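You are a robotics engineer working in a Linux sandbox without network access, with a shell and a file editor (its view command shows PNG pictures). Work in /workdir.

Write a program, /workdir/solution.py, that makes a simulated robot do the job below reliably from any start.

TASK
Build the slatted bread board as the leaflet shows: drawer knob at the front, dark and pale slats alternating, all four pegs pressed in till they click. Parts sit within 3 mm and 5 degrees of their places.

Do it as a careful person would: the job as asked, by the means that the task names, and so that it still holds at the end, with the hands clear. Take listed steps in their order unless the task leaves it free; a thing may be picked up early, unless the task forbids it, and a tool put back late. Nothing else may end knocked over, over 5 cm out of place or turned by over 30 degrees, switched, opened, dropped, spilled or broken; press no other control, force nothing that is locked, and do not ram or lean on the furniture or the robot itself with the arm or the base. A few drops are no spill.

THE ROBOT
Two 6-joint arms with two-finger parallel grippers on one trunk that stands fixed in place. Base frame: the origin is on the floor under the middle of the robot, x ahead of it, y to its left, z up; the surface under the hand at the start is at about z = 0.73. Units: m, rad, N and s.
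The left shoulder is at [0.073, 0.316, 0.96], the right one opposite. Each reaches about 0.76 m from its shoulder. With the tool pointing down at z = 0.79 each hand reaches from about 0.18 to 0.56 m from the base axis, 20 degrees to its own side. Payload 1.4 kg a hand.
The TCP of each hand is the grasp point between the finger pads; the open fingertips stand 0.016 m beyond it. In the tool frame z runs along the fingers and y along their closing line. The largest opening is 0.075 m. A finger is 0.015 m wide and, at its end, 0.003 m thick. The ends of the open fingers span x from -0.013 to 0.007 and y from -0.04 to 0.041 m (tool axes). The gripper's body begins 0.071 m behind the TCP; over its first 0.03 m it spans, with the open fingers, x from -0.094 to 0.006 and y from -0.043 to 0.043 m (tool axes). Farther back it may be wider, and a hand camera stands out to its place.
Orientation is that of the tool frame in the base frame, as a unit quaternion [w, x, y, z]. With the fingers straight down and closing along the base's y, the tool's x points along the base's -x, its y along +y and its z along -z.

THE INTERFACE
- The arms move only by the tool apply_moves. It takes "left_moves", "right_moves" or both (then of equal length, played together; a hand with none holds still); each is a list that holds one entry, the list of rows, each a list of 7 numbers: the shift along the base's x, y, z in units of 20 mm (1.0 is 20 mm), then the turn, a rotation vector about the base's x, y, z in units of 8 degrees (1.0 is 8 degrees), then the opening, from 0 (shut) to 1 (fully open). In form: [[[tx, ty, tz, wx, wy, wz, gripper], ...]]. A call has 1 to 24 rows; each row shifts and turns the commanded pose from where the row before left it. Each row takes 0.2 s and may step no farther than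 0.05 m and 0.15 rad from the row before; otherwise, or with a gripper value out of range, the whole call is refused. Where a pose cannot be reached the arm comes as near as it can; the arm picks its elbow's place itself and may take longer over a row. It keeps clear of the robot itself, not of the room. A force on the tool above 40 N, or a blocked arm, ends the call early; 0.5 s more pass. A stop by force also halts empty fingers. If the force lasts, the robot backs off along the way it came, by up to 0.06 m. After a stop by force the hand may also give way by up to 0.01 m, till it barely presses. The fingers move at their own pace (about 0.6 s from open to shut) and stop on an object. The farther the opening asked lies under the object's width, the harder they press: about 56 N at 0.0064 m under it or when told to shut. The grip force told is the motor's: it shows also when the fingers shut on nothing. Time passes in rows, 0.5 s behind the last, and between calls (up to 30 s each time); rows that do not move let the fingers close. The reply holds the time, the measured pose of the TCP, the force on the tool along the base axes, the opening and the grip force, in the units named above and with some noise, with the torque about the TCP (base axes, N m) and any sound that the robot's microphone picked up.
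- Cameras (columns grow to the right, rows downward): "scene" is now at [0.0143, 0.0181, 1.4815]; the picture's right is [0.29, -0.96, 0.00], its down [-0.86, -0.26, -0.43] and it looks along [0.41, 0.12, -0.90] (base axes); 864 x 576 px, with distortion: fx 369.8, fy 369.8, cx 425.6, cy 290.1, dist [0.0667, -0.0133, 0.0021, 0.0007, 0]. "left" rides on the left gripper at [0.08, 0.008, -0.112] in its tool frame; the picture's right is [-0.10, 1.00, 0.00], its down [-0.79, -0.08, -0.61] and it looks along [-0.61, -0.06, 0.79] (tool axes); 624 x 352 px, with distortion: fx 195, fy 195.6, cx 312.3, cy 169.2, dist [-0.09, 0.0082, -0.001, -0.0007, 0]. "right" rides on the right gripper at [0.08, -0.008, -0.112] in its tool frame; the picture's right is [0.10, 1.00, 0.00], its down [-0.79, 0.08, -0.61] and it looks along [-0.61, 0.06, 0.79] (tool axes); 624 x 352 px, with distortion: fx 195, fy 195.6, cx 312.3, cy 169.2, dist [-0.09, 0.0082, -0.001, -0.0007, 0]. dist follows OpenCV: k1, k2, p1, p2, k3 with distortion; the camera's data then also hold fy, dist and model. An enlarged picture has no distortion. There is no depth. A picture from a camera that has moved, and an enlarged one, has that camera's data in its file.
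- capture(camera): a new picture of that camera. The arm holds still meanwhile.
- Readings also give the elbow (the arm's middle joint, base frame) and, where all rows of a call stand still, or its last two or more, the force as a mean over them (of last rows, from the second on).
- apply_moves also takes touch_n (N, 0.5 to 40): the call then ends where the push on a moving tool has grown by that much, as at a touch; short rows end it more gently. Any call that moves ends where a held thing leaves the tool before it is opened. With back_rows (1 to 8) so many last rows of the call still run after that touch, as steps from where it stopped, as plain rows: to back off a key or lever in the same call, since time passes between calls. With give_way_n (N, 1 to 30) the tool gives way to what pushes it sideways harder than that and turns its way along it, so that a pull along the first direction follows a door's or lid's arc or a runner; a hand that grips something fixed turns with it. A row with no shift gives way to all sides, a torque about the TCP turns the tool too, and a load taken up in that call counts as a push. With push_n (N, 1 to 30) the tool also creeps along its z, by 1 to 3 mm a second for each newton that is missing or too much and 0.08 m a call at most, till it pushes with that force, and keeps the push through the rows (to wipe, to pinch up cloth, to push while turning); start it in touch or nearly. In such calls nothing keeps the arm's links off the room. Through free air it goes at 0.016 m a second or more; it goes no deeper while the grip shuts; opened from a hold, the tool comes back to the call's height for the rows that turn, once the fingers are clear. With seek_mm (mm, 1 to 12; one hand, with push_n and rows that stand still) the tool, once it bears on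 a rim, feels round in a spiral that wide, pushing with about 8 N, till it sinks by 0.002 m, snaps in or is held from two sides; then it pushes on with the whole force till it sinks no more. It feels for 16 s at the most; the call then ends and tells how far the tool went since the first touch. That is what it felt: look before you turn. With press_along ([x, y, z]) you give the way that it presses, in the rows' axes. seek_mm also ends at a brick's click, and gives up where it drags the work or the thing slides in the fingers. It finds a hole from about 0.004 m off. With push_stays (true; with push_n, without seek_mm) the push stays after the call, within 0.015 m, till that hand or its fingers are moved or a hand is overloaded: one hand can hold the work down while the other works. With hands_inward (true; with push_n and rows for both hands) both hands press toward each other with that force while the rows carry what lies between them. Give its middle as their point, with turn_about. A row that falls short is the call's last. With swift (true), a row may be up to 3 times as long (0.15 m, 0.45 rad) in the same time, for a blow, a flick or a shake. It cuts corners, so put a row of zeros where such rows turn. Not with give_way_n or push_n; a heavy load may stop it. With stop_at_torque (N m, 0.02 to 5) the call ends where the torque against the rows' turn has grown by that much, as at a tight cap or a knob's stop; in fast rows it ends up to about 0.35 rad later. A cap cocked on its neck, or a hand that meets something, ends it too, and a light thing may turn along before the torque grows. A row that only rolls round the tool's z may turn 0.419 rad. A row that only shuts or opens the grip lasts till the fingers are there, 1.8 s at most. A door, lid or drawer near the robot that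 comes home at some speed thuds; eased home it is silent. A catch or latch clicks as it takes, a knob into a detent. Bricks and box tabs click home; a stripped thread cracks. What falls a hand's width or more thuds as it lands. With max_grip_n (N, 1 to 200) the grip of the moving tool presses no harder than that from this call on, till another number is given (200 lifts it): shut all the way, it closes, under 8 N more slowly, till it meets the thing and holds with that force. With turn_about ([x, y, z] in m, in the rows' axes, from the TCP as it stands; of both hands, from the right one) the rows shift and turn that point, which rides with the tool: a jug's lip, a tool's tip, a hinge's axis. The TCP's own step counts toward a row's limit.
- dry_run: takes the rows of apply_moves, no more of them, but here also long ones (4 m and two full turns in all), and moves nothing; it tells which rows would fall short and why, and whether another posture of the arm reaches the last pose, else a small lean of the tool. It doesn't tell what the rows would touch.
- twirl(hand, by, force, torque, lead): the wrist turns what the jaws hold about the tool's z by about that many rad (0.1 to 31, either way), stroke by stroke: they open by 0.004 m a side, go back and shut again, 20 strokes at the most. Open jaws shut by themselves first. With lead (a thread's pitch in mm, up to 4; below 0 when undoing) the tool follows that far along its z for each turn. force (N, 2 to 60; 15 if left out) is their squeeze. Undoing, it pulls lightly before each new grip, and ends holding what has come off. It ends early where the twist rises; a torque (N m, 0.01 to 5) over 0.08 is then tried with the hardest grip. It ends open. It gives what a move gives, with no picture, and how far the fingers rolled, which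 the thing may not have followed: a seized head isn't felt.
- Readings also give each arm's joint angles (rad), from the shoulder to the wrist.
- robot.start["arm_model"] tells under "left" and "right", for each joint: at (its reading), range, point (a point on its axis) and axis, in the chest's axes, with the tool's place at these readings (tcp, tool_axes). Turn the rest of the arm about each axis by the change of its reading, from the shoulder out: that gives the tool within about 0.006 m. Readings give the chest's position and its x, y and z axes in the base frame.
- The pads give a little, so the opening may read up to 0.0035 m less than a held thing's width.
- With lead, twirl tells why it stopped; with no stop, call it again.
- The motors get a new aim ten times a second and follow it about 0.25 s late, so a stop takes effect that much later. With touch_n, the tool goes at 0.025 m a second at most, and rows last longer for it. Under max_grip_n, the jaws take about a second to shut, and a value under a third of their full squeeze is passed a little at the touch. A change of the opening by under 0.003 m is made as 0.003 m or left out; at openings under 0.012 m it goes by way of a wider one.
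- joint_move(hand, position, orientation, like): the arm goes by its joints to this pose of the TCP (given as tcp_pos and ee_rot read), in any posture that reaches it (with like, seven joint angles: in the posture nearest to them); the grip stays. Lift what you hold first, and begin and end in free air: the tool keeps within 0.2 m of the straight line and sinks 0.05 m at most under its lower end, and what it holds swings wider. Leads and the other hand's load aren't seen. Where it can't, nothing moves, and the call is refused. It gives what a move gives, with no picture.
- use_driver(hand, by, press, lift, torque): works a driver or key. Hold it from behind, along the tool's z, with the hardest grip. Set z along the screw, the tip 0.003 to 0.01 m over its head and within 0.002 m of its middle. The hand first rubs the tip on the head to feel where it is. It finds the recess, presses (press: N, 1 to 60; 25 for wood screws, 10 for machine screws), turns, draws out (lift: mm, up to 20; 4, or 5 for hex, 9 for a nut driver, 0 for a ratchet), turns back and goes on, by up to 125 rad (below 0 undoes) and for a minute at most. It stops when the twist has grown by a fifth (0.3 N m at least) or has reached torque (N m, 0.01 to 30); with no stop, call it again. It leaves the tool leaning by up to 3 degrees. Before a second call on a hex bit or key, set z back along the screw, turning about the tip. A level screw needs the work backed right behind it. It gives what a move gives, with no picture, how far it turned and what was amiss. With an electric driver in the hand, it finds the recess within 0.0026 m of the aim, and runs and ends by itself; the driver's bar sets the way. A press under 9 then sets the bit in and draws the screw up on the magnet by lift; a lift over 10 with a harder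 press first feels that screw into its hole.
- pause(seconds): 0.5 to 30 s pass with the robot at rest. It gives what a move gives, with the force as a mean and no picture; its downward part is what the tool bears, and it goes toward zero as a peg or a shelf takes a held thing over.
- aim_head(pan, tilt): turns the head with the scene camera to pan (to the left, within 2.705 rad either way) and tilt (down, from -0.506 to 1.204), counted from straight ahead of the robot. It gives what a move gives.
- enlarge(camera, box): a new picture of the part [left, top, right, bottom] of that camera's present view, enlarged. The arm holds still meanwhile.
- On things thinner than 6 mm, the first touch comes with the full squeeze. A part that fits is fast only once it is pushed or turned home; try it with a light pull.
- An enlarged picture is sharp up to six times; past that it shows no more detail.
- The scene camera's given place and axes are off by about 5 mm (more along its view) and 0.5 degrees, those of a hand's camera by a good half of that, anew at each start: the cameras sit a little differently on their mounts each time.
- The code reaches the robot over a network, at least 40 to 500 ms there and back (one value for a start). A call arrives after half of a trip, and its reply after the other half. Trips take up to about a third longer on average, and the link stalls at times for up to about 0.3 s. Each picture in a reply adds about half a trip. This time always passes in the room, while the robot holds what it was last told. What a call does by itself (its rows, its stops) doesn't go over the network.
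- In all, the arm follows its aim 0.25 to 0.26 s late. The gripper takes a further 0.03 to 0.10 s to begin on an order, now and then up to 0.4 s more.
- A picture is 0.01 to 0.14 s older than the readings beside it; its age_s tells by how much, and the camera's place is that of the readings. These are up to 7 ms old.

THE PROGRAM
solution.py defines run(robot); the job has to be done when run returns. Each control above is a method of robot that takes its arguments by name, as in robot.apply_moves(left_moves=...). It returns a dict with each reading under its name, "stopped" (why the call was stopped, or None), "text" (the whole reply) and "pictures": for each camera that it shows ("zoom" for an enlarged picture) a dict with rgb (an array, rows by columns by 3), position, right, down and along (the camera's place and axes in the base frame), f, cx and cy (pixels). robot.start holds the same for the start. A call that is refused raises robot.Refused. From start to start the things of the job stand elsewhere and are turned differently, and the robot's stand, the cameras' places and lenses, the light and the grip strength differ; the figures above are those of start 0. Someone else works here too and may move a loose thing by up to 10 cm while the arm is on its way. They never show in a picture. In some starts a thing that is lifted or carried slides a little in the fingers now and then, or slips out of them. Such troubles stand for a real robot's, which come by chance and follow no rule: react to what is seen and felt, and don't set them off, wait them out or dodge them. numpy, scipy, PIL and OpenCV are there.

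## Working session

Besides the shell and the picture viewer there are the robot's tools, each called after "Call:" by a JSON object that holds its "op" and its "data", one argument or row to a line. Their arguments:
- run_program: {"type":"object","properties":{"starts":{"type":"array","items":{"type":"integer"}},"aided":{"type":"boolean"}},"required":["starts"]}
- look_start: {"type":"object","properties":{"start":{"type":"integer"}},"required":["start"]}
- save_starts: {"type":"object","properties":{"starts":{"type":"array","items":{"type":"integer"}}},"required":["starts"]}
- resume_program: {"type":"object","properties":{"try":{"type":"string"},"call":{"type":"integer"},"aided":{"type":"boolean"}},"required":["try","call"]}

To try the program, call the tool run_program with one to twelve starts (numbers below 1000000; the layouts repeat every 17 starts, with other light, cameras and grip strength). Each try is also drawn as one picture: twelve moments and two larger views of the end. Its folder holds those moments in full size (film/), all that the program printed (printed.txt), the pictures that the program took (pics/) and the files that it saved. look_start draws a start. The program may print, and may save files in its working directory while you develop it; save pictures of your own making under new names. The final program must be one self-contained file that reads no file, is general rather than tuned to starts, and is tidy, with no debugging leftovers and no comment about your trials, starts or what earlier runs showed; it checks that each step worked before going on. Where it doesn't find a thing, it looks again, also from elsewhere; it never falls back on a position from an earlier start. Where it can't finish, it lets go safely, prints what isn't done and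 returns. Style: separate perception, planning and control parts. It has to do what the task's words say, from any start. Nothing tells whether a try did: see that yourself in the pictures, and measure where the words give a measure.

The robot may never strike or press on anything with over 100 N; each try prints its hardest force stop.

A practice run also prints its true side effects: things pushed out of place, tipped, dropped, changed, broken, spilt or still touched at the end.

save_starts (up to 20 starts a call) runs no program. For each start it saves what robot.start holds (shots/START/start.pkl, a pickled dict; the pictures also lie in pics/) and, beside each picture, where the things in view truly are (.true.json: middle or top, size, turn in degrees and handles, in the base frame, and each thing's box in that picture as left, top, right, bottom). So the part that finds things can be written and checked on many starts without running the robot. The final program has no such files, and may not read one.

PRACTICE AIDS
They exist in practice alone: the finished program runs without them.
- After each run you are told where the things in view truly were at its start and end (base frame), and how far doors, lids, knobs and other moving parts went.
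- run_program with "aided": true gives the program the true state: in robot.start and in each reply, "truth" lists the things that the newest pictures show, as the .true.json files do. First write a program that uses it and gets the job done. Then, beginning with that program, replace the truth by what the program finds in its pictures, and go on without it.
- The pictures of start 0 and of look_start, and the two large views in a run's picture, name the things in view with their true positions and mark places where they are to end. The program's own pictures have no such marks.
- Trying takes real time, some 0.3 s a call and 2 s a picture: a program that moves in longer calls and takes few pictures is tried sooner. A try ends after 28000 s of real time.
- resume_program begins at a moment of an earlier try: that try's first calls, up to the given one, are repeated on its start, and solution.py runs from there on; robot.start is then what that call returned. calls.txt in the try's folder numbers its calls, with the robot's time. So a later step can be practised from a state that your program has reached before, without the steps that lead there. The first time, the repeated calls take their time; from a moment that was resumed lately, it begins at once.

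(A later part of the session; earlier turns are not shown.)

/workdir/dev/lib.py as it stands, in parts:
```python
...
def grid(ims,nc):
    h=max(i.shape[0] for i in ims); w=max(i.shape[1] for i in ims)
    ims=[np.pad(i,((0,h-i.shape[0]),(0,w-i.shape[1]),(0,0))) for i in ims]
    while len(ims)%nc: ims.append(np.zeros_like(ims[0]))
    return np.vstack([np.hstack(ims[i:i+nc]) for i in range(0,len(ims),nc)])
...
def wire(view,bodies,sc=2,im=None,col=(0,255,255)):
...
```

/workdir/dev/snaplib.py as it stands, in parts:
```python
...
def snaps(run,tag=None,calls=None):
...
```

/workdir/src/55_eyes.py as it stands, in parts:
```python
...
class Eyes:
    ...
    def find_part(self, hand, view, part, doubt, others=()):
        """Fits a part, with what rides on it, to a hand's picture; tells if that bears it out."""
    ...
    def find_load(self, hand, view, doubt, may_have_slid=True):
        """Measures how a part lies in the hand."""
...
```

View /workdir/tmp/b.png

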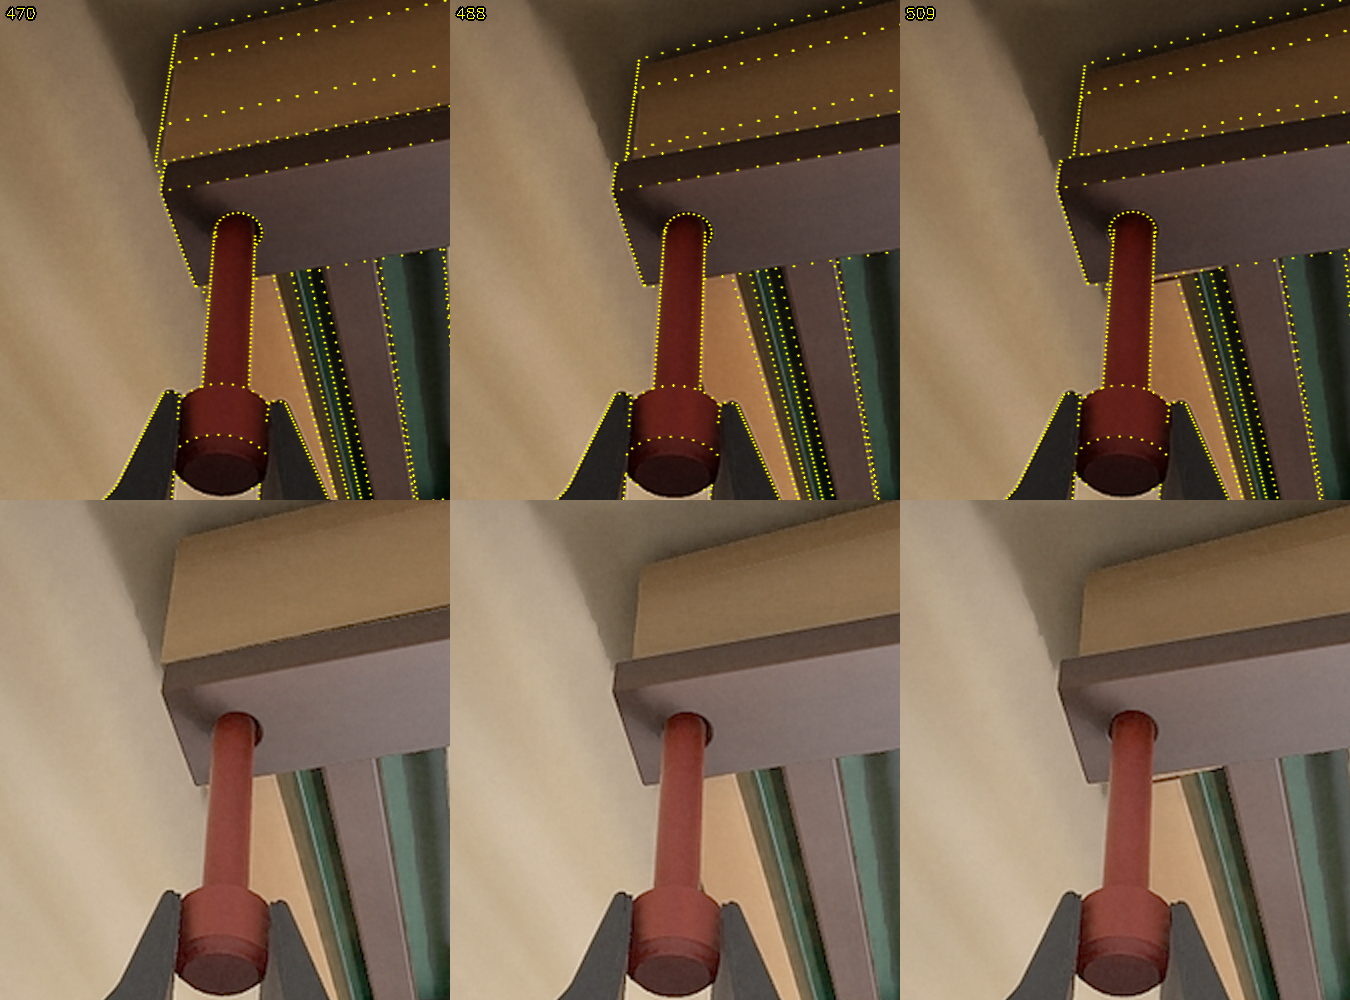

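View /workdir/tmp/a.png

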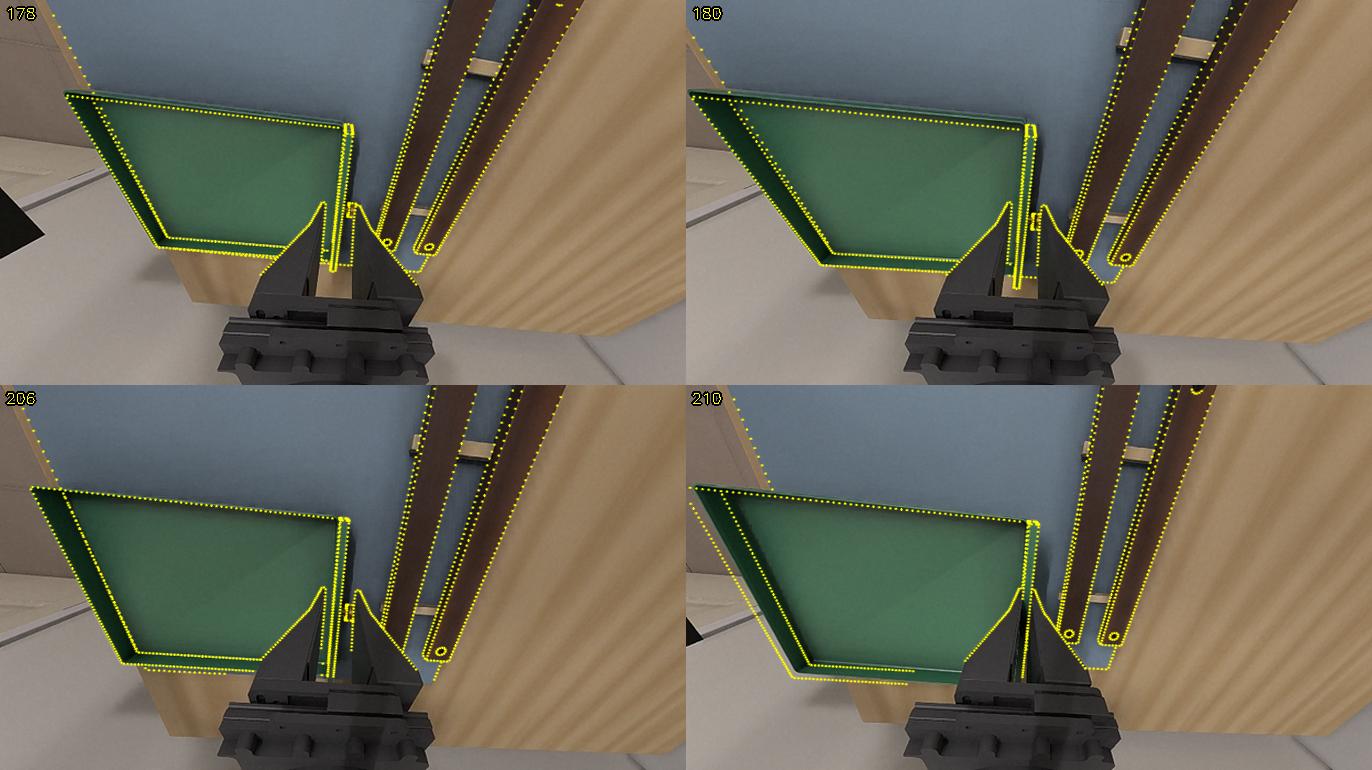

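```bash
cd /workdir; for r in runs/009_* runs/010_*; do awk -v r=$(basename $r) '/MOVE|SLIDE|DRAG/{m=$4; if($4=="right"||$4=="left")m=$5; if($3=="DRAG")m="rail"} / shut /{print m,$4}' $r/notes.txt; done | sort | awk '{a[$1]=a[$1]" "$2} END{for(k in a)print k,a[k]}' | cut -c1-400; cd dev; cat > t43.py <<'EOF'
from snaplib import *
ims=[]
for run,ks in (('010_start11',(221,226)),('010_start14',(125,129))):
  for s in snaps(run,'find_load find_part',ks):
    hand=s.args[0]; v=s.view
    if s.tag=='find_load': s.eyes.find_load(*s.args)
    else: s.eyes.find_part(*s.args)
    sc=4; u=(hand.side=='left')
    crop=lambda im: im[90*sc:290*sc,270*sc:360*sc]
    ims+=[crop((255*(cv2.resize(v.rgb[:,:,::-1],None,fx=sc,fy=sc,interpolation=cv2.INTER_CUBIC)/255.)**0.7).astype(np.uint8)),crop(wire(v,s.table.bodies+hand.bodies,sc))]
cv2.imwrite('../tmp/a.png',grid(ims[:4],4))
EOF
python3 t43.py
```

```text
dark  10.90 10.90 10.90 10.90 10.90 10.90 10.90 10.90 10.90 10.90 10.90 10.90 11.00 11.00 11.00 11.00 11.00 11.00 11.00 11.00 11.00 11.00 11.00 11.00 11.10 11.10 11.10 11.10 11.10 11.10 11.10 11.10
rail  23.50 23.50 23.50 23.60 23.60 23.60 23.60 23.60 23.60 23.60 23.60 23.60 23.60 23.60 23.70 23.70 23.70 23.70 23.70 23.70 23.70 23.70 23.70 23.70 23.70 23.70 23.70 23.70 23.70 23.70 23.70 23.70 23.70 23.70 23.70 23.70 23.80 23.80 23.80 23.80 23.80 23.80 23.80 23.80 23.80 23.80 23.80 23.80 23.80 23.80 23.80 23.80 23.80 23.80 23.80 23.90
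back  14.20 14.50 14.50 14.60 14.60 15.10 15.20 15.20 15.20 15.20 15.20 15.20 15.20 15.20 15.20 15.30 15.30 15.30 15.40
drawer  5.40 5.60 5.60 5.60 5.60 5.70 5.70 5.80 8.30 8.30 8.30 8.40 8.40 8.50 8.60 8.60
pale  10.90 10.90 10.90 10.90 10.90 10.90 10.90 10.90 10.90 10.90 11.00 11.00 11.00 11.00 11.00 11.00 11.10 11.10 11.10 8.40 8.40 8.40 8.40 8.40 8.40
keeper  22.90 22.90 22.90 22.90 23.00 23.00 23.10 23.10 23.10 23.50 23.50
```

View /workdir/tmp/a.png

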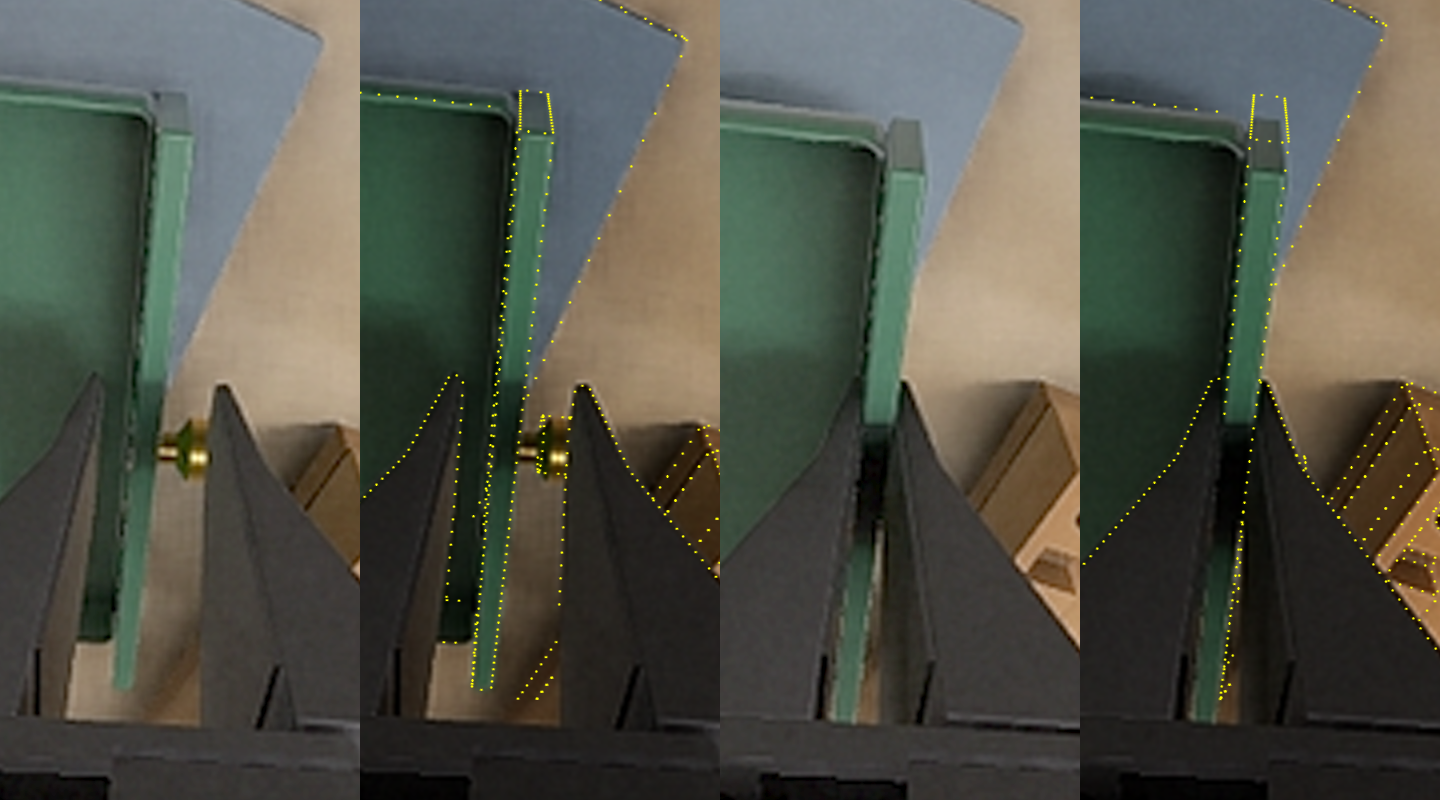

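```bash
cd /workdir && ls && wc -l src/*.py && cat build.sh && cat src/00_head.py src/10_shapes.py
```

```text
bak
build.sh
dev
pics
runs
shots
snaps
solution.py
src
start0
tmp
   105 src/00_head.py
   173 src/10_shapes.py
   343 src/20_fit.py
   307 src/25_find.py
    72 src/27_table.py
   107 src/30_arm.py
   329 src/40_plan.py
   130 src/50_control.py
   225 src/55_eyes.py
   402 src/60_skills.py
   252 src/70_job.py
  2445 total
#!/bin/bash
# usage: build.sh [dev [extra.py]]
cd /workdir; cat src/*.py > solution.py
if [ "$1" = dev ]; then cat dev/tail.py $2 >> solution.py; fi
python3 -c "compile(open('/workdir/solution.py').read(),'s','exec')"
"""Builds the slatted bread board with two arms.

Perception fits edge models of the kit to enlarged pictures, planning picks
reachable and collision-free grasps, control moves the soft arms in closed
loop, and the job at the end ties them together step by step.
"""
import itertools
from collections import namedtuple

import cv2
import numpy as np
from scipy.ndimage import gaussian_filter1d
from scipy.spatial import ConvexHull

MM = 1e-3
DEG = np.pi / 180
TABLE_Z = 0.73
UP = np.array([0.0, 0.0, 1.0])


class Setback(Exception):
    """A step didn't go as planned."""


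# ---------------------------------------------------------------------------
# Geometry
# ---------------------------------------------------------------------------

def rotation(vector):
    return cv2.Rodrigues(np.array(vector, float))[0]


def rotvec(R):
    return cv2.Rodrigues(np.ascontiguousarray(R[:3, :3]))[0].ravel()


def unit(v):
    v = np.asarray(v, float)
    return v / np.maximum(np.linalg.norm(v, axis=-1, keepdims=True), 1e-12)


def pose(position=(0, 0, 0), R=None):
    T = np.eye(4)
    T[:3, 3] = position
    if R is not None:
        T[:3, :3] = R[:3, :3]
    return T


def flat_pose(x, y, z, yaw=0.0):
    return pose((x, y, z), rotation((0, 0, yaw)))


def turn(x=0.0, y=0.0, z=0.0):
    return pose(R=rotation((x, y, z)))


def inverse(T):
    return pose(-T[:3, :3].T @ T[:3, 3], T[:3, :3].T)


def carry(T, points):
    return np.asarray(points, float) @ T[:3, :3].T + T[:3, 3]


def nudge(six):
    return pose(six[:3], rotation(six[3:]))


def offset(A, B):
    """Shift and turn that lead from pose A to pose B, in A's axes."""
    D = inverse(A) @ B
    return np.r_[D[:3, 3], rotvec(D)]


def shifted(T, shift):
    return pose(shift) @ T


def yaw_of(T):
    return np.arctan2(T[1, 0] - T[0, 1], T[0, 0] + T[1, 1])


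def angle_between(a, b):
    return np.arccos(np.clip(unit(a) @ unit(b), -1, 1))


def aligning(a, b):
    """The smallest rotation that takes direction a to direction b."""
    axis = np.cross(a, b)
    if np.linalg.norm(axis) < 1e-9:
        axis = np.cross(a, (0.6, 0.8, 0.1))
    return rotation(unit(axis) * angle_between(a, b))


def from_quaternion(q):
    w, v = q[0], np.array(q[1:], float)
    return rotation(unit(v) * 2 * np.arctan2(np.linalg.norm(v), w))


def spread(shift, angle):
    """Standard deviations of a pose: mm and degrees, one or three of each."""
    return np.r_[np.broadcast_to(shift, 3) * MM, np.broadcast_to(angle, 3) * DEG]


# ---------------------------------------------------------------------------
# Shapes of the kit and of the gripper (mm; z up from the underside)
# ---------------------------------------------------------------------------

COLOURS = {
    "table": (185, 160, 115), "wood": (180, 122, 70), "mat": (108, 130, 158),
    "green": (66, 122, 85), "dark": (78, 52, 46), "pale": (218, 202, 165),
    "red": (172, 42, 38), "hole": (45, 28, 18), "brass": (160, 120, 35),
    "robot": (48, 48, 52), "paper": (215, 213, 210),
}


class Shape:
    """A union of convex solids, with the lines and circles that outline it."""

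    def __init__(self):
        self.solids, self.pieces, self.lines, self.rings, self.tubes = [], [], [], [], []
        self.corners, self.blocks = np.zeros((0, 3)), np.zeros((0, 2, 3))

    def hull(self, points, colour):
        points = np.array(points, float) * MM
        planes = np.unique(ConvexHull(points).equations.round(7), axis=0)
        self.solids.append((planes, np.array(COLOURS[colour], float),
                            points.min(0), points.max(0)))
        self.pieces.append(points)
        self.corners = np.vstack([self.corners, points])
        self.bounds = self.corners.min(0), self.corners.max(0)
        self.blocks = np.vstack([self.blocks, [[points.min(0), points.max(0)]]])
        return self

    def skin(self, step):
        """Points about step apart all over the surface."""
        points = []
        for piece in self.pieces:
            for a, b, c in piece[ConvexHull(piece).simplices]:
                n = int(np.linalg.norm([b - a, c - a, c - b], axis=1).max() / step * 1.5) + 1
                i, j = np.nonzero(np.add.outer(np.arange(n + 1), np.arange(n + 1)) <= n)
                points.append(a + np.outer(i, b - a) / n + np.outer(j, c - a) / n)
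        points = np.vstack(points)
        first = np.unique(np.rint(points / step), axis=0, return_index=True)[1]
        return np.vstack([points[first]] + [p for p in self.pieces if len(p) <= 8])

    def box(self, xs, ys, zs, colour, outline=True):
        corners = np.array(list(itertools.product(xs, ys, zs)), float)
        if outline:
            self.lines += [(a * MM, b * MM) for a, b in itertools.combinations(corners, 2)
                           if (a != b).sum() == 1]
        return self.hull(corners, colour)

    def rod(self, foot, top, radius, colour, bevel=0.0, outline=True):
        foot, top = np.array(foot, float), np.array(top, float)
        axis = unit(top - foot)
        across = aligning(UP, axis)[:, :2]
        angles = np.arange(16) * np.pi / 8
        circle = np.c_[np.cos(angles), np.sin(angles)] @ across.T * 1.01
        levels = [(foot, radius), (top - axis * bevel, radius), (top, radius - bevel)]
        if outline:
            self.rings += [(c * MM, across, r * MM) for c, r in levels[:2]]
            self.tubes.append((foot * MM, (top - axis * bevel) * MM, radius * MM))
        return self.hull(np.vstack([c + circle * r for c, r in levels]), colour)

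    def hole(self, x, y, z, radius):
        self.rings.append((np.array([x, y, z]) * MM, np.eye(3)[:, :2], radius * MM))
        return self.rod((x, y, z - 1), (x, y, z + 0.02), radius, "hole", outline=False)


BASE_TOP, DOWEL_HEIGHT, RAIL_HEIGHT, KEEPER_HEIGHT = 14, 8, 34, 9
MAT_HEIGHT, HOLDER_HEIGHT = 8, 30
RAIL_X, HOLE_Y, BACK_Y = 88, 98, 102
NOTCH_PITCH, NOTCH_WIDTH, NOTCH_DEPTH, NOTCH_END = 26, 12.8, 12, -6.5
PEG_SHAFT, PEG_LENGTH = 50, 62
RAIL_TOP = BASE_TOP + RAIL_HEIGHT
SLAT_Z, KEEPER_TOP = RAIL_TOP - NOTCH_DEPTH, RAIL_TOP + KEEPER_HEIGHT
PEG_Z = KEEPER_TOP - PEG_SHAFT


def base_shape():
    shape = Shape().box((-100, 100), (-110, 110), (2, BASE_TOP), "wood")
    for sx, sy in itertools.product((-1, 1), repeat=2):
        shape.hole(sx * RAIL_X, sy * HOLE_Y, BASE_TOP, 4.5)
    dowels = list(itertools.product((-RAIL_X, RAIL_X), (-65, 65))) + [(-50, BACK_Y), (50, BACK_Y)]
    for x, y in dowels:
        shape.rod((x, y, BASE_TOP), (x, y, BASE_TOP + DOWEL_HEIGHT), 4, "pale", bevel=1)
    return shape


def rail_shape():
    """The notches open toward +x."""
    floor = RAIL_HEIGHT - NOTCH_DEPTH
    shape = Shape().box((-12, 12), (-110, 110), (0, floor), "wood")
    shape.box((-12, NOTCH_END), (-110, 110), (floor, RAIL_HEIGHT), "wood")
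    walls = [k * NOTCH_PITCH + s * NOTCH_WIDTH / 2 for k in range(-3, 4) for s in (-1, 1)]
    for ys in np.reshape([-110] + walls + [110], (-1, 2)):
        shape.box((NOTCH_END, 12), ys, (floor, RAIL_HEIGHT), "wood")
    return shape.hole(0, -HOLE_Y, RAIL_HEIGHT, 4.5).hole(0, HOLE_Y, RAIL_HEIGHT, 4.5)


def drawer_shape():
    """The origin is that of the drawer's place on the base; the knob points to -y."""
    shape = Shape().box((-74.5, 74.5), (-115.5, -110), (0, 34), "green")
    shape.box((-74.4, 74.4), (-110, 93), (0, 1.5), "green", outline=False)
    for xs, ys in (((-74.4, -73), (-110, 93)), ((73, 74.4), (-110, 93)), ((-74.4, 74.4), (91.6, 93))):
        shape.box(xs, ys, (1.5, 17.5), "green", outline=False)
    for x, y, z in ((74.4, 93, 17.5), (73, 91.6, 1.5)):
        path = np.array([(-x, -106, z), (-x, y, z), (x, y, z), (x, -106, z)]) * MM
        shape.lines += list(zip(path, path[1:]))
    shape.rod((0, -115.5, 16), (0, -122, 16), 3, "brass", outline=False)
    return shape.rod((0, -122, 16), (0, -130, 16), 7, "brass", bevel=1.5)


def keeper_shape():
    shape = Shape().box((-12, 12), (-110, 110), (0, KEEPER_HEIGHT), "dark")
    return shape.hole(0, -HOLE_Y, KEEPER_HEIGHT, 4.5).hole(0, HOLE_Y, KEEPER_HEIGHT, 4.5)


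def peg_shape():
    """The origin is at the tip."""
    shape = Shape().rod((0, 0, PEG_SHAFT), (0, 0, 0), 4, "red", bevel=1.5)
    return shape.rod((0, 0, PEG_SHAFT), (0, 0, PEG_LENGTH), 8, "red", bevel=1.5)


def holder_shape(with_peg=False):
    shape = peg_shape() if with_peg else Shape()
    return shape.rod((0, 0, 0), (0, 0, HOLDER_HEIGHT), 10, "pale").hole(0, 0, HOLDER_HEIGHT, 4.5)


def slat_shape(colour):
    return Shape().box((-6, 6), (-94, 94), (0, 12), colour)


SHAPES = {
    "base": base_shape(),
    "rail": rail_shape(),
    "back": Shape().box((-8, 8), (-75.5, 75.5), (0, RAIL_HEIGHT), "wood"),
    "drawer": drawer_shape(),
    "dark": slat_shape("dark"),
    "pale": slat_shape("pale"),
    "keeper": keeper_shape(),
    "peg": peg_shape(),
    "mat": Shape().box((-165, 165), (-160, 160), (0, MAT_HEIGHT), "mat"),
    "holder": holder_shape(),
    "full holder": holder_shape(with_peg=True),
}
ROUND = ("peg", "holder", "full holder")


def finger_shape(side):
    """A finger in the tool's axes, with its pad on y = 0."""
    def level(z, far, thick):
        return np.array([(x, side * y, z) for x in (far, 6.5) for y in (0, thick)], float)

    levels = [level(15.5, -5.3, 2.5), level(-11.5, -28.7, 7.6), level(-53, -72, 24.5),
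              level(-68, -94, 24.5)]
    shape = Shape()
    for lower, upper in zip(levels, levels[1:]):
        shape.hull(np.vstack([lower, upper]), "robot")
    tip, knee, shin = (points * MM for points in levels[:3])
    shape.lines = [(tip[0], knee[0]), (tip[0], tip[2]), (tip[2], tip[3]), (tip[3], knee[3]),
                   (knee[3], shin[3])]
    return shape


def palm_shape():
    shape = Shape().box((-94, 8), (-45, 45), (-75, -60), "robot", outline=False)
    shape.box((-80, -8), (-55, 55), (-103, -70), "robot", outline=False)
    return shape.rod((-44, 0, -100), (-44, 0, -250), 34, "robot", outline=False)


FINGERS = {side: finger_shape(side) for side in (-1, 1)}
PALM = palm_shape()
CAMERA_ARM = Shape().box((0, 106), (-22, 22), (-135, -98), "robot")
```

```bash
cd /workdir && cat src/20_fit.py
```

```text
# ---------------------------------------------------------------------------
# Perception: fitting edge models to pictures
# ---------------------------------------------------------------------------

class Frame:
    """A pose that rides on a parent frame, or on the room if it has none."""

    def __init__(self, local, parent=None):
        self.local, self.parent = local.copy(), parent

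    @property
    def T(self):
        return self.local if self.parent is None else self.parent.T @ self.local

    def put(self, T):
        self.local = T.copy() if self.parent is None else inverse(self.parent.T) @ T

    def ride_on(self, parent):
        T = self.T
        self.parent = parent
        self.put(T)

    def chain(self):
        return [self] + (self.parent.chain() if self.parent else [])


PROBE_GRID = np.array(list(itertools.product((0, 0.5, 1), np.linspace(0, 1, 7), (0, 1))))


class Body(Frame):
    """A thing with a shape. Only the edges of a trusted body count in a fit."""

    def __init__(self, kind, local, parent=None, shape=None, trusted=True):
        super().__init__(local, parent)
        self.kind, self.trusted = kind, trusted
        self.shape = shape or SHAPES[kind]

    @property
    def corners(self):
        return carry(self.T, self.shape.corners)

    @property
    def probes(self):
        """A coarse grid of points through the body."""
        low, high = self.shape.bounds
        return carry(self.T, low + (high - low) * PROBE_GRID)

    @property
    def centre(self):
        return carry(self.T, np.mean(self.shape.bounds, 0))


def camera_pose(picture):
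    u, _, vt = np.linalg.svd(np.c_[picture["right"], picture["down"], picture["along"]])
    return pose(picture["position"], u @ vt)


class View:
    """An undistorted picture and the frame of the camera that took it."""

    def __init__(self, picture, frame):
        self.frame, self.rgb = frame, picture["rgb"]
        self.image = cv2.GaussianBlur(self.rgb.astype(np.float32), (0, 0), 0.7)
        self.f = float(picture["f"])
        self.middle = np.array([picture["cx"], picture["cy"]], float)
        self.size = np.array(self.rgb.shape[1::-1])

    def project(self, points):
        local = carry(inverse(self.frame.T), points)
        depth = local[..., 2]
        return local[..., :2] / np.maximum(depth, 1e-3)[..., None] * self.f + self.middle, depth

    def shows(self, points, margin=3):
        uv, depth = self.project(points)
        return (depth > 0.02) & ((uv > margin) & (uv < self.size - 1 - margin)).all(-1)

    def rays(self, uv):
        """Directions through pixels, scaled to unit depth."""
        return np.c_[(uv - self.middle) / self.f, np.ones(len(uv))] @ self.frame.T[:3, :3].T

    def sample(self, uv):
        uv = uv.astype(np.float32)
        return cv2.remap(self.image, uv[..., 0], uv[..., 1], cv2.INTER_LINEAR,
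                         borderMode=cv2.BORDER_REPLICATE)


def cast(origin, rays, bodies):
    """Depth, shaded colour and body number (-1: table) that each ray meets first."""
    depth = np.where(rays[:, 2] < -1e-3, (TABLE_Z - origin[2]) / np.minimum(rays[:, 2], -1e-3), 9.0)
    colour = np.tile(np.array(COLOURS["table"], float), (len(rays), 1))
    owner = np.full(len(rays), -1)
    for number, body in enumerate(bodies):
        T = body.T
        start, local = (origin - T[:3, 3]) @ T[:3, :3], rays @ T[:3, :3]
        reciprocal = 1 / np.where(np.abs(local) < 1e-9, 1e-9, local)

        def through(low, high, among):
            a, b = (low - start) * reciprocal[among], (high - start) * reciprocal[among]
            enter, leave = np.minimum(a, b).max(1), np.maximum(a, b).min(1)
            return among[(enter <= leave) & (leave > 0) & (enter < depth[among])]

        near = through(*body.shape.bounds, np.arange(len(rays)))
        for planes, albedo, low, high in body.shape.solids if len(near) else ():
            some = through(low, high, near)
            if not len(some):
                continue
            slope = local[some] @ planes[:, :3].T
            slope[np.abs(slope) < 1e-9] = 1e-9
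            t = -(planes[:, :3] @ start + planes[:, 3]) / slope
            entries = np.where(slope < 0, t, -np.inf)
            enter, leave = entries.max(1), np.where(slope > 0, t, np.inf).min(1)
            hit = (enter <= leave) & (enter > 0) & (enter < depth[some])
            rise = planes[entries.argmax(1)[hit], :3] @ T[2, :3]
            some = some[hit]
            depth[some], owner[some] = enter[hit], number
            colour[some] = albedo * (0.62 + 0.38 * rise)[:, None]
    return depth, colour, owner


def outline_points(view, body, gap):
    """Points about gap pixels apart on all edges of a body, with tangents, in its frame."""
    shape, to_camera = body.shape, inverse(view.frame.T) @ body.T
    eye = inverse(to_camera)[:3, 3]
    lines = list(shape.lines)
    for foot, top, radius in shape.tubes:
        axis = unit(top - foot)
        toward = (eye - foot) - axis * ((eye - foot) @ axis)
        sine = radius / max(np.linalg.norm(toward), 1e-6)
        for side in (-1, 1) if sine < 0.9 else ():
            out = unit(toward) * sine + side * np.sqrt(1 - sine ** 2) * np.cross(axis, unit(toward))
            lines.append((foot + out * radius, top + out * radius))
    points, tangents = [], []
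    if lines:
        ends = np.array(lines)
        seen = carry(to_camera, ends)
        scale = view.f / np.maximum(seen[..., 2].mean(1), 0.08)
        along = ends[:, 1] - ends[:, 0]
        counts = np.clip(np.linalg.norm(along, axis=1) * scale / gap, 1, 60).astype(int)
        line = np.repeat(np.arange(len(lines)), counts)
        part = (np.concatenate([np.arange(n) for n in counts]) + 0.5) / counts[line]
        points.append(ends[line, 0] + part[:, None] * along[line])
        tangents.append(unit(along)[line])
    for centre, across, radius in shape.rings:
        size = radius * view.f / max(carry(to_camera, centre)[2], 0.05)
        if size > 2.5:
            count = int(np.clip(9 * size / gap, 8, 28))
            a = np.arange(count) * 2 * np.pi / count
            points.append(centre + radius * np.c_[np.cos(a), np.sin(a)] @ across.T)
            tangents.append(np.c_[-np.sin(a), np.cos(a)] @ across.T)
    if not points:
        return np.zeros((0, 3)), np.zeros((0, 3))
    return np.vstack(points), np.vstack(tangents)


CONTRAST = np.array([[0.33, 0.34, 0.33], [1.1, 0.0, -1.1], [-0.8, 1.6, -0.8]])
RECESS_SHADE = 0.3


class Edges:
    """The model edges that a view should show, and how strong an edge the
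    picture has at each distance up to reach pixels from them."""

    def __init__(self, view, bodies, measured, reach, gap):
        self.view, self.reach, self.bodies = view, reach, bodies
        local, heading, world, ahead, owner = [], [], [], [], []
        for body in measured:
            points, tangents = outline_points(view, body, gap)
            local.append(points)
            heading.append(tangents)
            world.append(carry(body.T, points))
            ahead.append(carry(body.T, points + 1e-4 * tangents))
            owner.append(np.full(len(points), bodies.index(body)))
        local, heading, world, ahead, owner = map(np.concatenate, (local, heading, world, ahead, owner))
        uv, depth = view.project(world)
        along = view.project(ahead)[0] - uv
        steep = np.linalg.norm(along, axis=1) < 0.25e-4 * view.f / np.maximum(depth, 1e-3)
        keep = view.shows(world) & ~steep
        local, heading, owner, uv, depth = (x[keep] for x in (local, heading, owner, uv, depth))
        normal = unit(along[keep]) @ np.array([[0.0, 1.0], [-1.0, 0.0]])

        sides = np.vstack([uv + k * normal for k in (-2.2, -0.5, 0.5, 2.2)])
        met, colour, met_owner = cast(view.frame.T[:3, 3], view.rays(sides), bodies)
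        met, met_owner = met.reshape(4, -1), met_owner.reshape(4, -1)
        shade = np.log(colour + 12).reshape(4, -1, 3) @ CONTRAST.T
        built = np.array([b.kind != "mat" for b in bodies] + [False])[met_owner]
        shade[..., 0] -= RECESS_SHADE * (built & (met > depth + 5 * MM))
        step, wide_step = shade[2] - shade[1], shade[3] - shade[0]
        slack = 0.7 * MM + 3 * depth / view.f
        on_it = ((met_owner[1:3] == owner) & (np.abs(met[1:3] - depth) < 3 * slack)).any(0)
        hiding = np.array([b.kind == "robot" for b in bodies] + [False])[met_owner].any(0)
        keep = (on_it & (met[1:3].min(0) > depth - 3 * slack) & ~hiding
                & (np.linalg.norm(step, axis=1) > 0.1)
                & (np.linalg.norm(wide_step - step, axis=1) < 0.6 * np.linalg.norm(step, axis=1)))
        self.local, self.heading, self.owner = local[keep], heading[keep], owner[keep]
        self.uv, self.normal, self.depth = uv[keep], normal[keep], depth[keep]
        self.noise = np.hypot(0.5, 0.2 * MM * view.f / self.depth)
        self.strength = self._profiles(step[keep])

    def _profiles(self, step):
        if not len(step):
            return np.zeros((0, 2 * self.reach + 1))
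        distances = np.arange(-self.reach - 3, self.reach + 4)
        rgb = self.view.sample(self.uv[:, None] + distances[:, None] * self.normal[:, None])
        change = np.gradient(rgb, axis=1) / (gaussian_filter1d(rgb, 4, axis=1) + 12) @ CONTRAST.T
        wanted = unit(step * (0.7, 1, 1))
        agreeing = np.einsum("ntc,nc->nt", change, wanted)
        purity = agreeing / (np.linalg.norm(change, axis=2) + 1e-6)
        size = np.minimum(np.linalg.norm(step, axis=1), 0.8)[:, None]
        strength = np.maximum(agreeing, 0) * np.clip(purity / 0.6, 0, 1) / (0.2 * size)
        return strength[:, 3:-3]

    def peaks(self, count=4):
        """Distances and weights of the strongest edges across each model point."""
        s = self.strength
        before, here, after = s[:, :-2], s[:, 1:-1], s[:, 2:]
        height = np.where((here > before) & (here >= after) & (here > 0.15), here, 0)
        best = np.argsort(-height, axis=1)[:, :count]
        before, here, after, height = (np.take_along_axis(x, best, 1)
                                       for x in (before, here, after, height))
        fine = 0.5 * (after - before) / np.maximum(2 * here - before - after, 1e-6)
        return best + 1 - self.reach + np.clip(fine, -0.5, 0.5), np.tanh(1.5 * height)

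    def linearise(self, frames):
        """How far the points have moved across their edges, and the derivative by the frames."""
        poses = np.array([b.T for b in self.bodies])[self.owner]
        world = np.einsum("nij,nj->ni", poses[:, :3, :3], self.local) + poses[:, :3, 3]
        uv, depth = self.view.project(world)
        moved = ((uv - self.uv) * self.normal).sum(1)
        slope = np.c_[self.normal * self.view.f, -((uv - self.view.middle) * self.normal).sum(1)]
        slope = (slope / np.maximum(depth, 0.02)[:, None]) @ self.view.frame.T[:3, :3].T
        jacobian = np.zeros((len(world), 6 * len(frames)))
        for k, frame in enumerate(frames):
            sign = np.array([frame in b.chain() for b in self.bodies], float)[self.owner]
            sign -= frame in self.view.frame.chain()
            some = np.flatnonzero(sign)
            T, pull = frame.T, slope[some] * sign[some, None]
            jacobian[some, 6 * k:6 * k + 3] = pull @ T[:3, :3]
            jacobian[some, 6 * k + 3:6 * k + 6] = np.cross(world[some] - T[:3, 3], pull) @ T[:3, :3]
        return moved, jacobian


class Fit:
    """Moves the free frames till the bodies' edges lie on those of the pictures.

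    free maps each frame to the spread of its present pose, which is its prior.
    """

    def __init__(self, views, bodies, free, measured=None):
        self.views, self.bodies, self.frames = views, list(bodies), list(free)
        self.measured = list(measured or [b for b in bodies if b.trusted])
        self.priors = [f.local.copy() for f in self.frames]
        self.sigma = np.concatenate([free[f] for f in self.frames] or [[]])
        self.covariance = np.diag(self.sigma ** 2)
        self.edges = []

    def measure(self, reach, gap):
        """reach is the search distance in metres at the depth of the measured bodies."""
        self.edges = []
        for view in self.views:
            shown = [b for b in self.measured if view.shows(b.probes).any()]
            if shown:
                depth = max(np.median([view.project(b.centre)[1] for b in shown]), 0.1)
                pixels = int(np.clip(reach * view.f / depth, 5, 70))
                self.edges.append(Edges(view, self.bodies, shown, pixels, gap))

    def apply(self, change):
        for frame, six in zip(self.frames, change.reshape(-1, 6)):
            frame.local = frame.local @ nudge(six)

    def strayed(self):
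        return np.concatenate([offset(p, f.local) for p, f in zip(self.priors, self.frames)])

    def undo(self):
        for frame, prior in zip(self.frames, self.priors):
            frame.local = prior.copy()

    def search(self, reach, tries=1500):
        """Tries poses drawn from the priors, narrowing down on the best."""
        self.measure(reach, 16)
        random = np.random.default_rng(0)
        jacobians = [e.linearise(self.frames)[1].astype(np.float32) for e in self.edges]
        start = self.strayed()
        draws = random.normal(size=(tries, len(self.sigma))) * self.sigma - start
        draws[0] = 0
        for blur in (0.12, 0.07, 0.04, 0.02):
            score = -0.5 * (((draws + start) / self.sigma) ** 2).sum(1)
            for e, jacobian in zip(self.edges, jacobians):
                width = max(blur * e.reach, 1.0)
                soft = gaussian_filter1d(np.tanh(1.5 * e.strength), width, axis=1, mode="constant")
                soft = np.pad(np.tanh(soft * (0.6 + 0.8 * width)), ((0, 0), (1, 1)))
                at = np.rint(jacobian @ draws.T.astype(np.float32)).astype(int) + e.reach + 1
                score += np.take_along_axis(soft, np.clip(at, 0, 2 * e.reach + 2), 1).sum(0)
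            best = draws[np.argsort(-score)[:tries // 40]]
            parents = best[random.integers(len(best), size=(3, tries))]
            draws = (parents[0] + 0.5 * (parents[1] - parents[2])
                     + random.normal(size=draws.shape) * self.sigma * blur)
            draws[:len(best)] = best
        self.apply(best[0])
        return self

    def refine(self, *reaches):
        for reach in reaches:
            self.measure(reach, 7 if reach < 2 * MM else 12)
            peaks = [e.peaks() for e in self.edges]
            for narrowing in (0.6, 0.45, 0.3, 0.2, 0.12, 0.08):
                normal = np.diag(self.sigma ** -2.0)
                pull = -self.strayed() / self.sigma ** 2
                for e, (distance, weight) in zip(self.edges, peaks):
                    moved, jacobian = e.linearise(self.frames)
                    width = np.maximum(narrowing * e.reach, 1.6 * e.noise)[:, None]
                    miss = distance - moved[:, None]
                    like = weight * np.exp(-0.5 * (miss / width) ** 2)
                    total = like.sum(1)
                    miss = (like * miss).sum(1) / np.maximum(total, 1e-9)
                    weighted = jacobian.T * (total / (total + 0.25) / (2.5 * e.noise) ** 2)
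                    normal += weighted @ jacobian
                    pull += weighted @ miss
                self.covariance = np.linalg.inv(normal)
                self.apply(self.covariance @ pull)
        return self

    def support(self, chosen=lambda edges: edges.owner >= 0):
        """The share of the visible edge points that the pictures bear out, and their count."""
        good = count = 0
        for e in self.edges:
            distance, weight = e.peaks()
            miss = np.abs(distance - e.linearise([])[0][:, None])
            found = ((miss < 2.2 * e.noise[:, None]) & (weight > 0.3)).any(1)[chosen(e)]
            good, count = good + found.sum(), count + len(found)
        return good / max(count, 1), count

    def quality(self, part):
        """The support for one part; a bar's ends have to be right as well as its sides."""
        share, count = self.support()
        if part.kind not in ("base", "peg"):
            axis = 0 if part.kind == "drawer" else 1
            end = part.shape.bounds[1][axis] - 20 * MM
            ends, seen = self.support(
                lambda e: (np.abs(e.local[:, axis]) > end) & (np.abs(e.heading[:, axis]) < 0.7))
            share = min(share, ends + 0.15) if seen > 2 else share
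        return share if count >= 10 else 0.0
```

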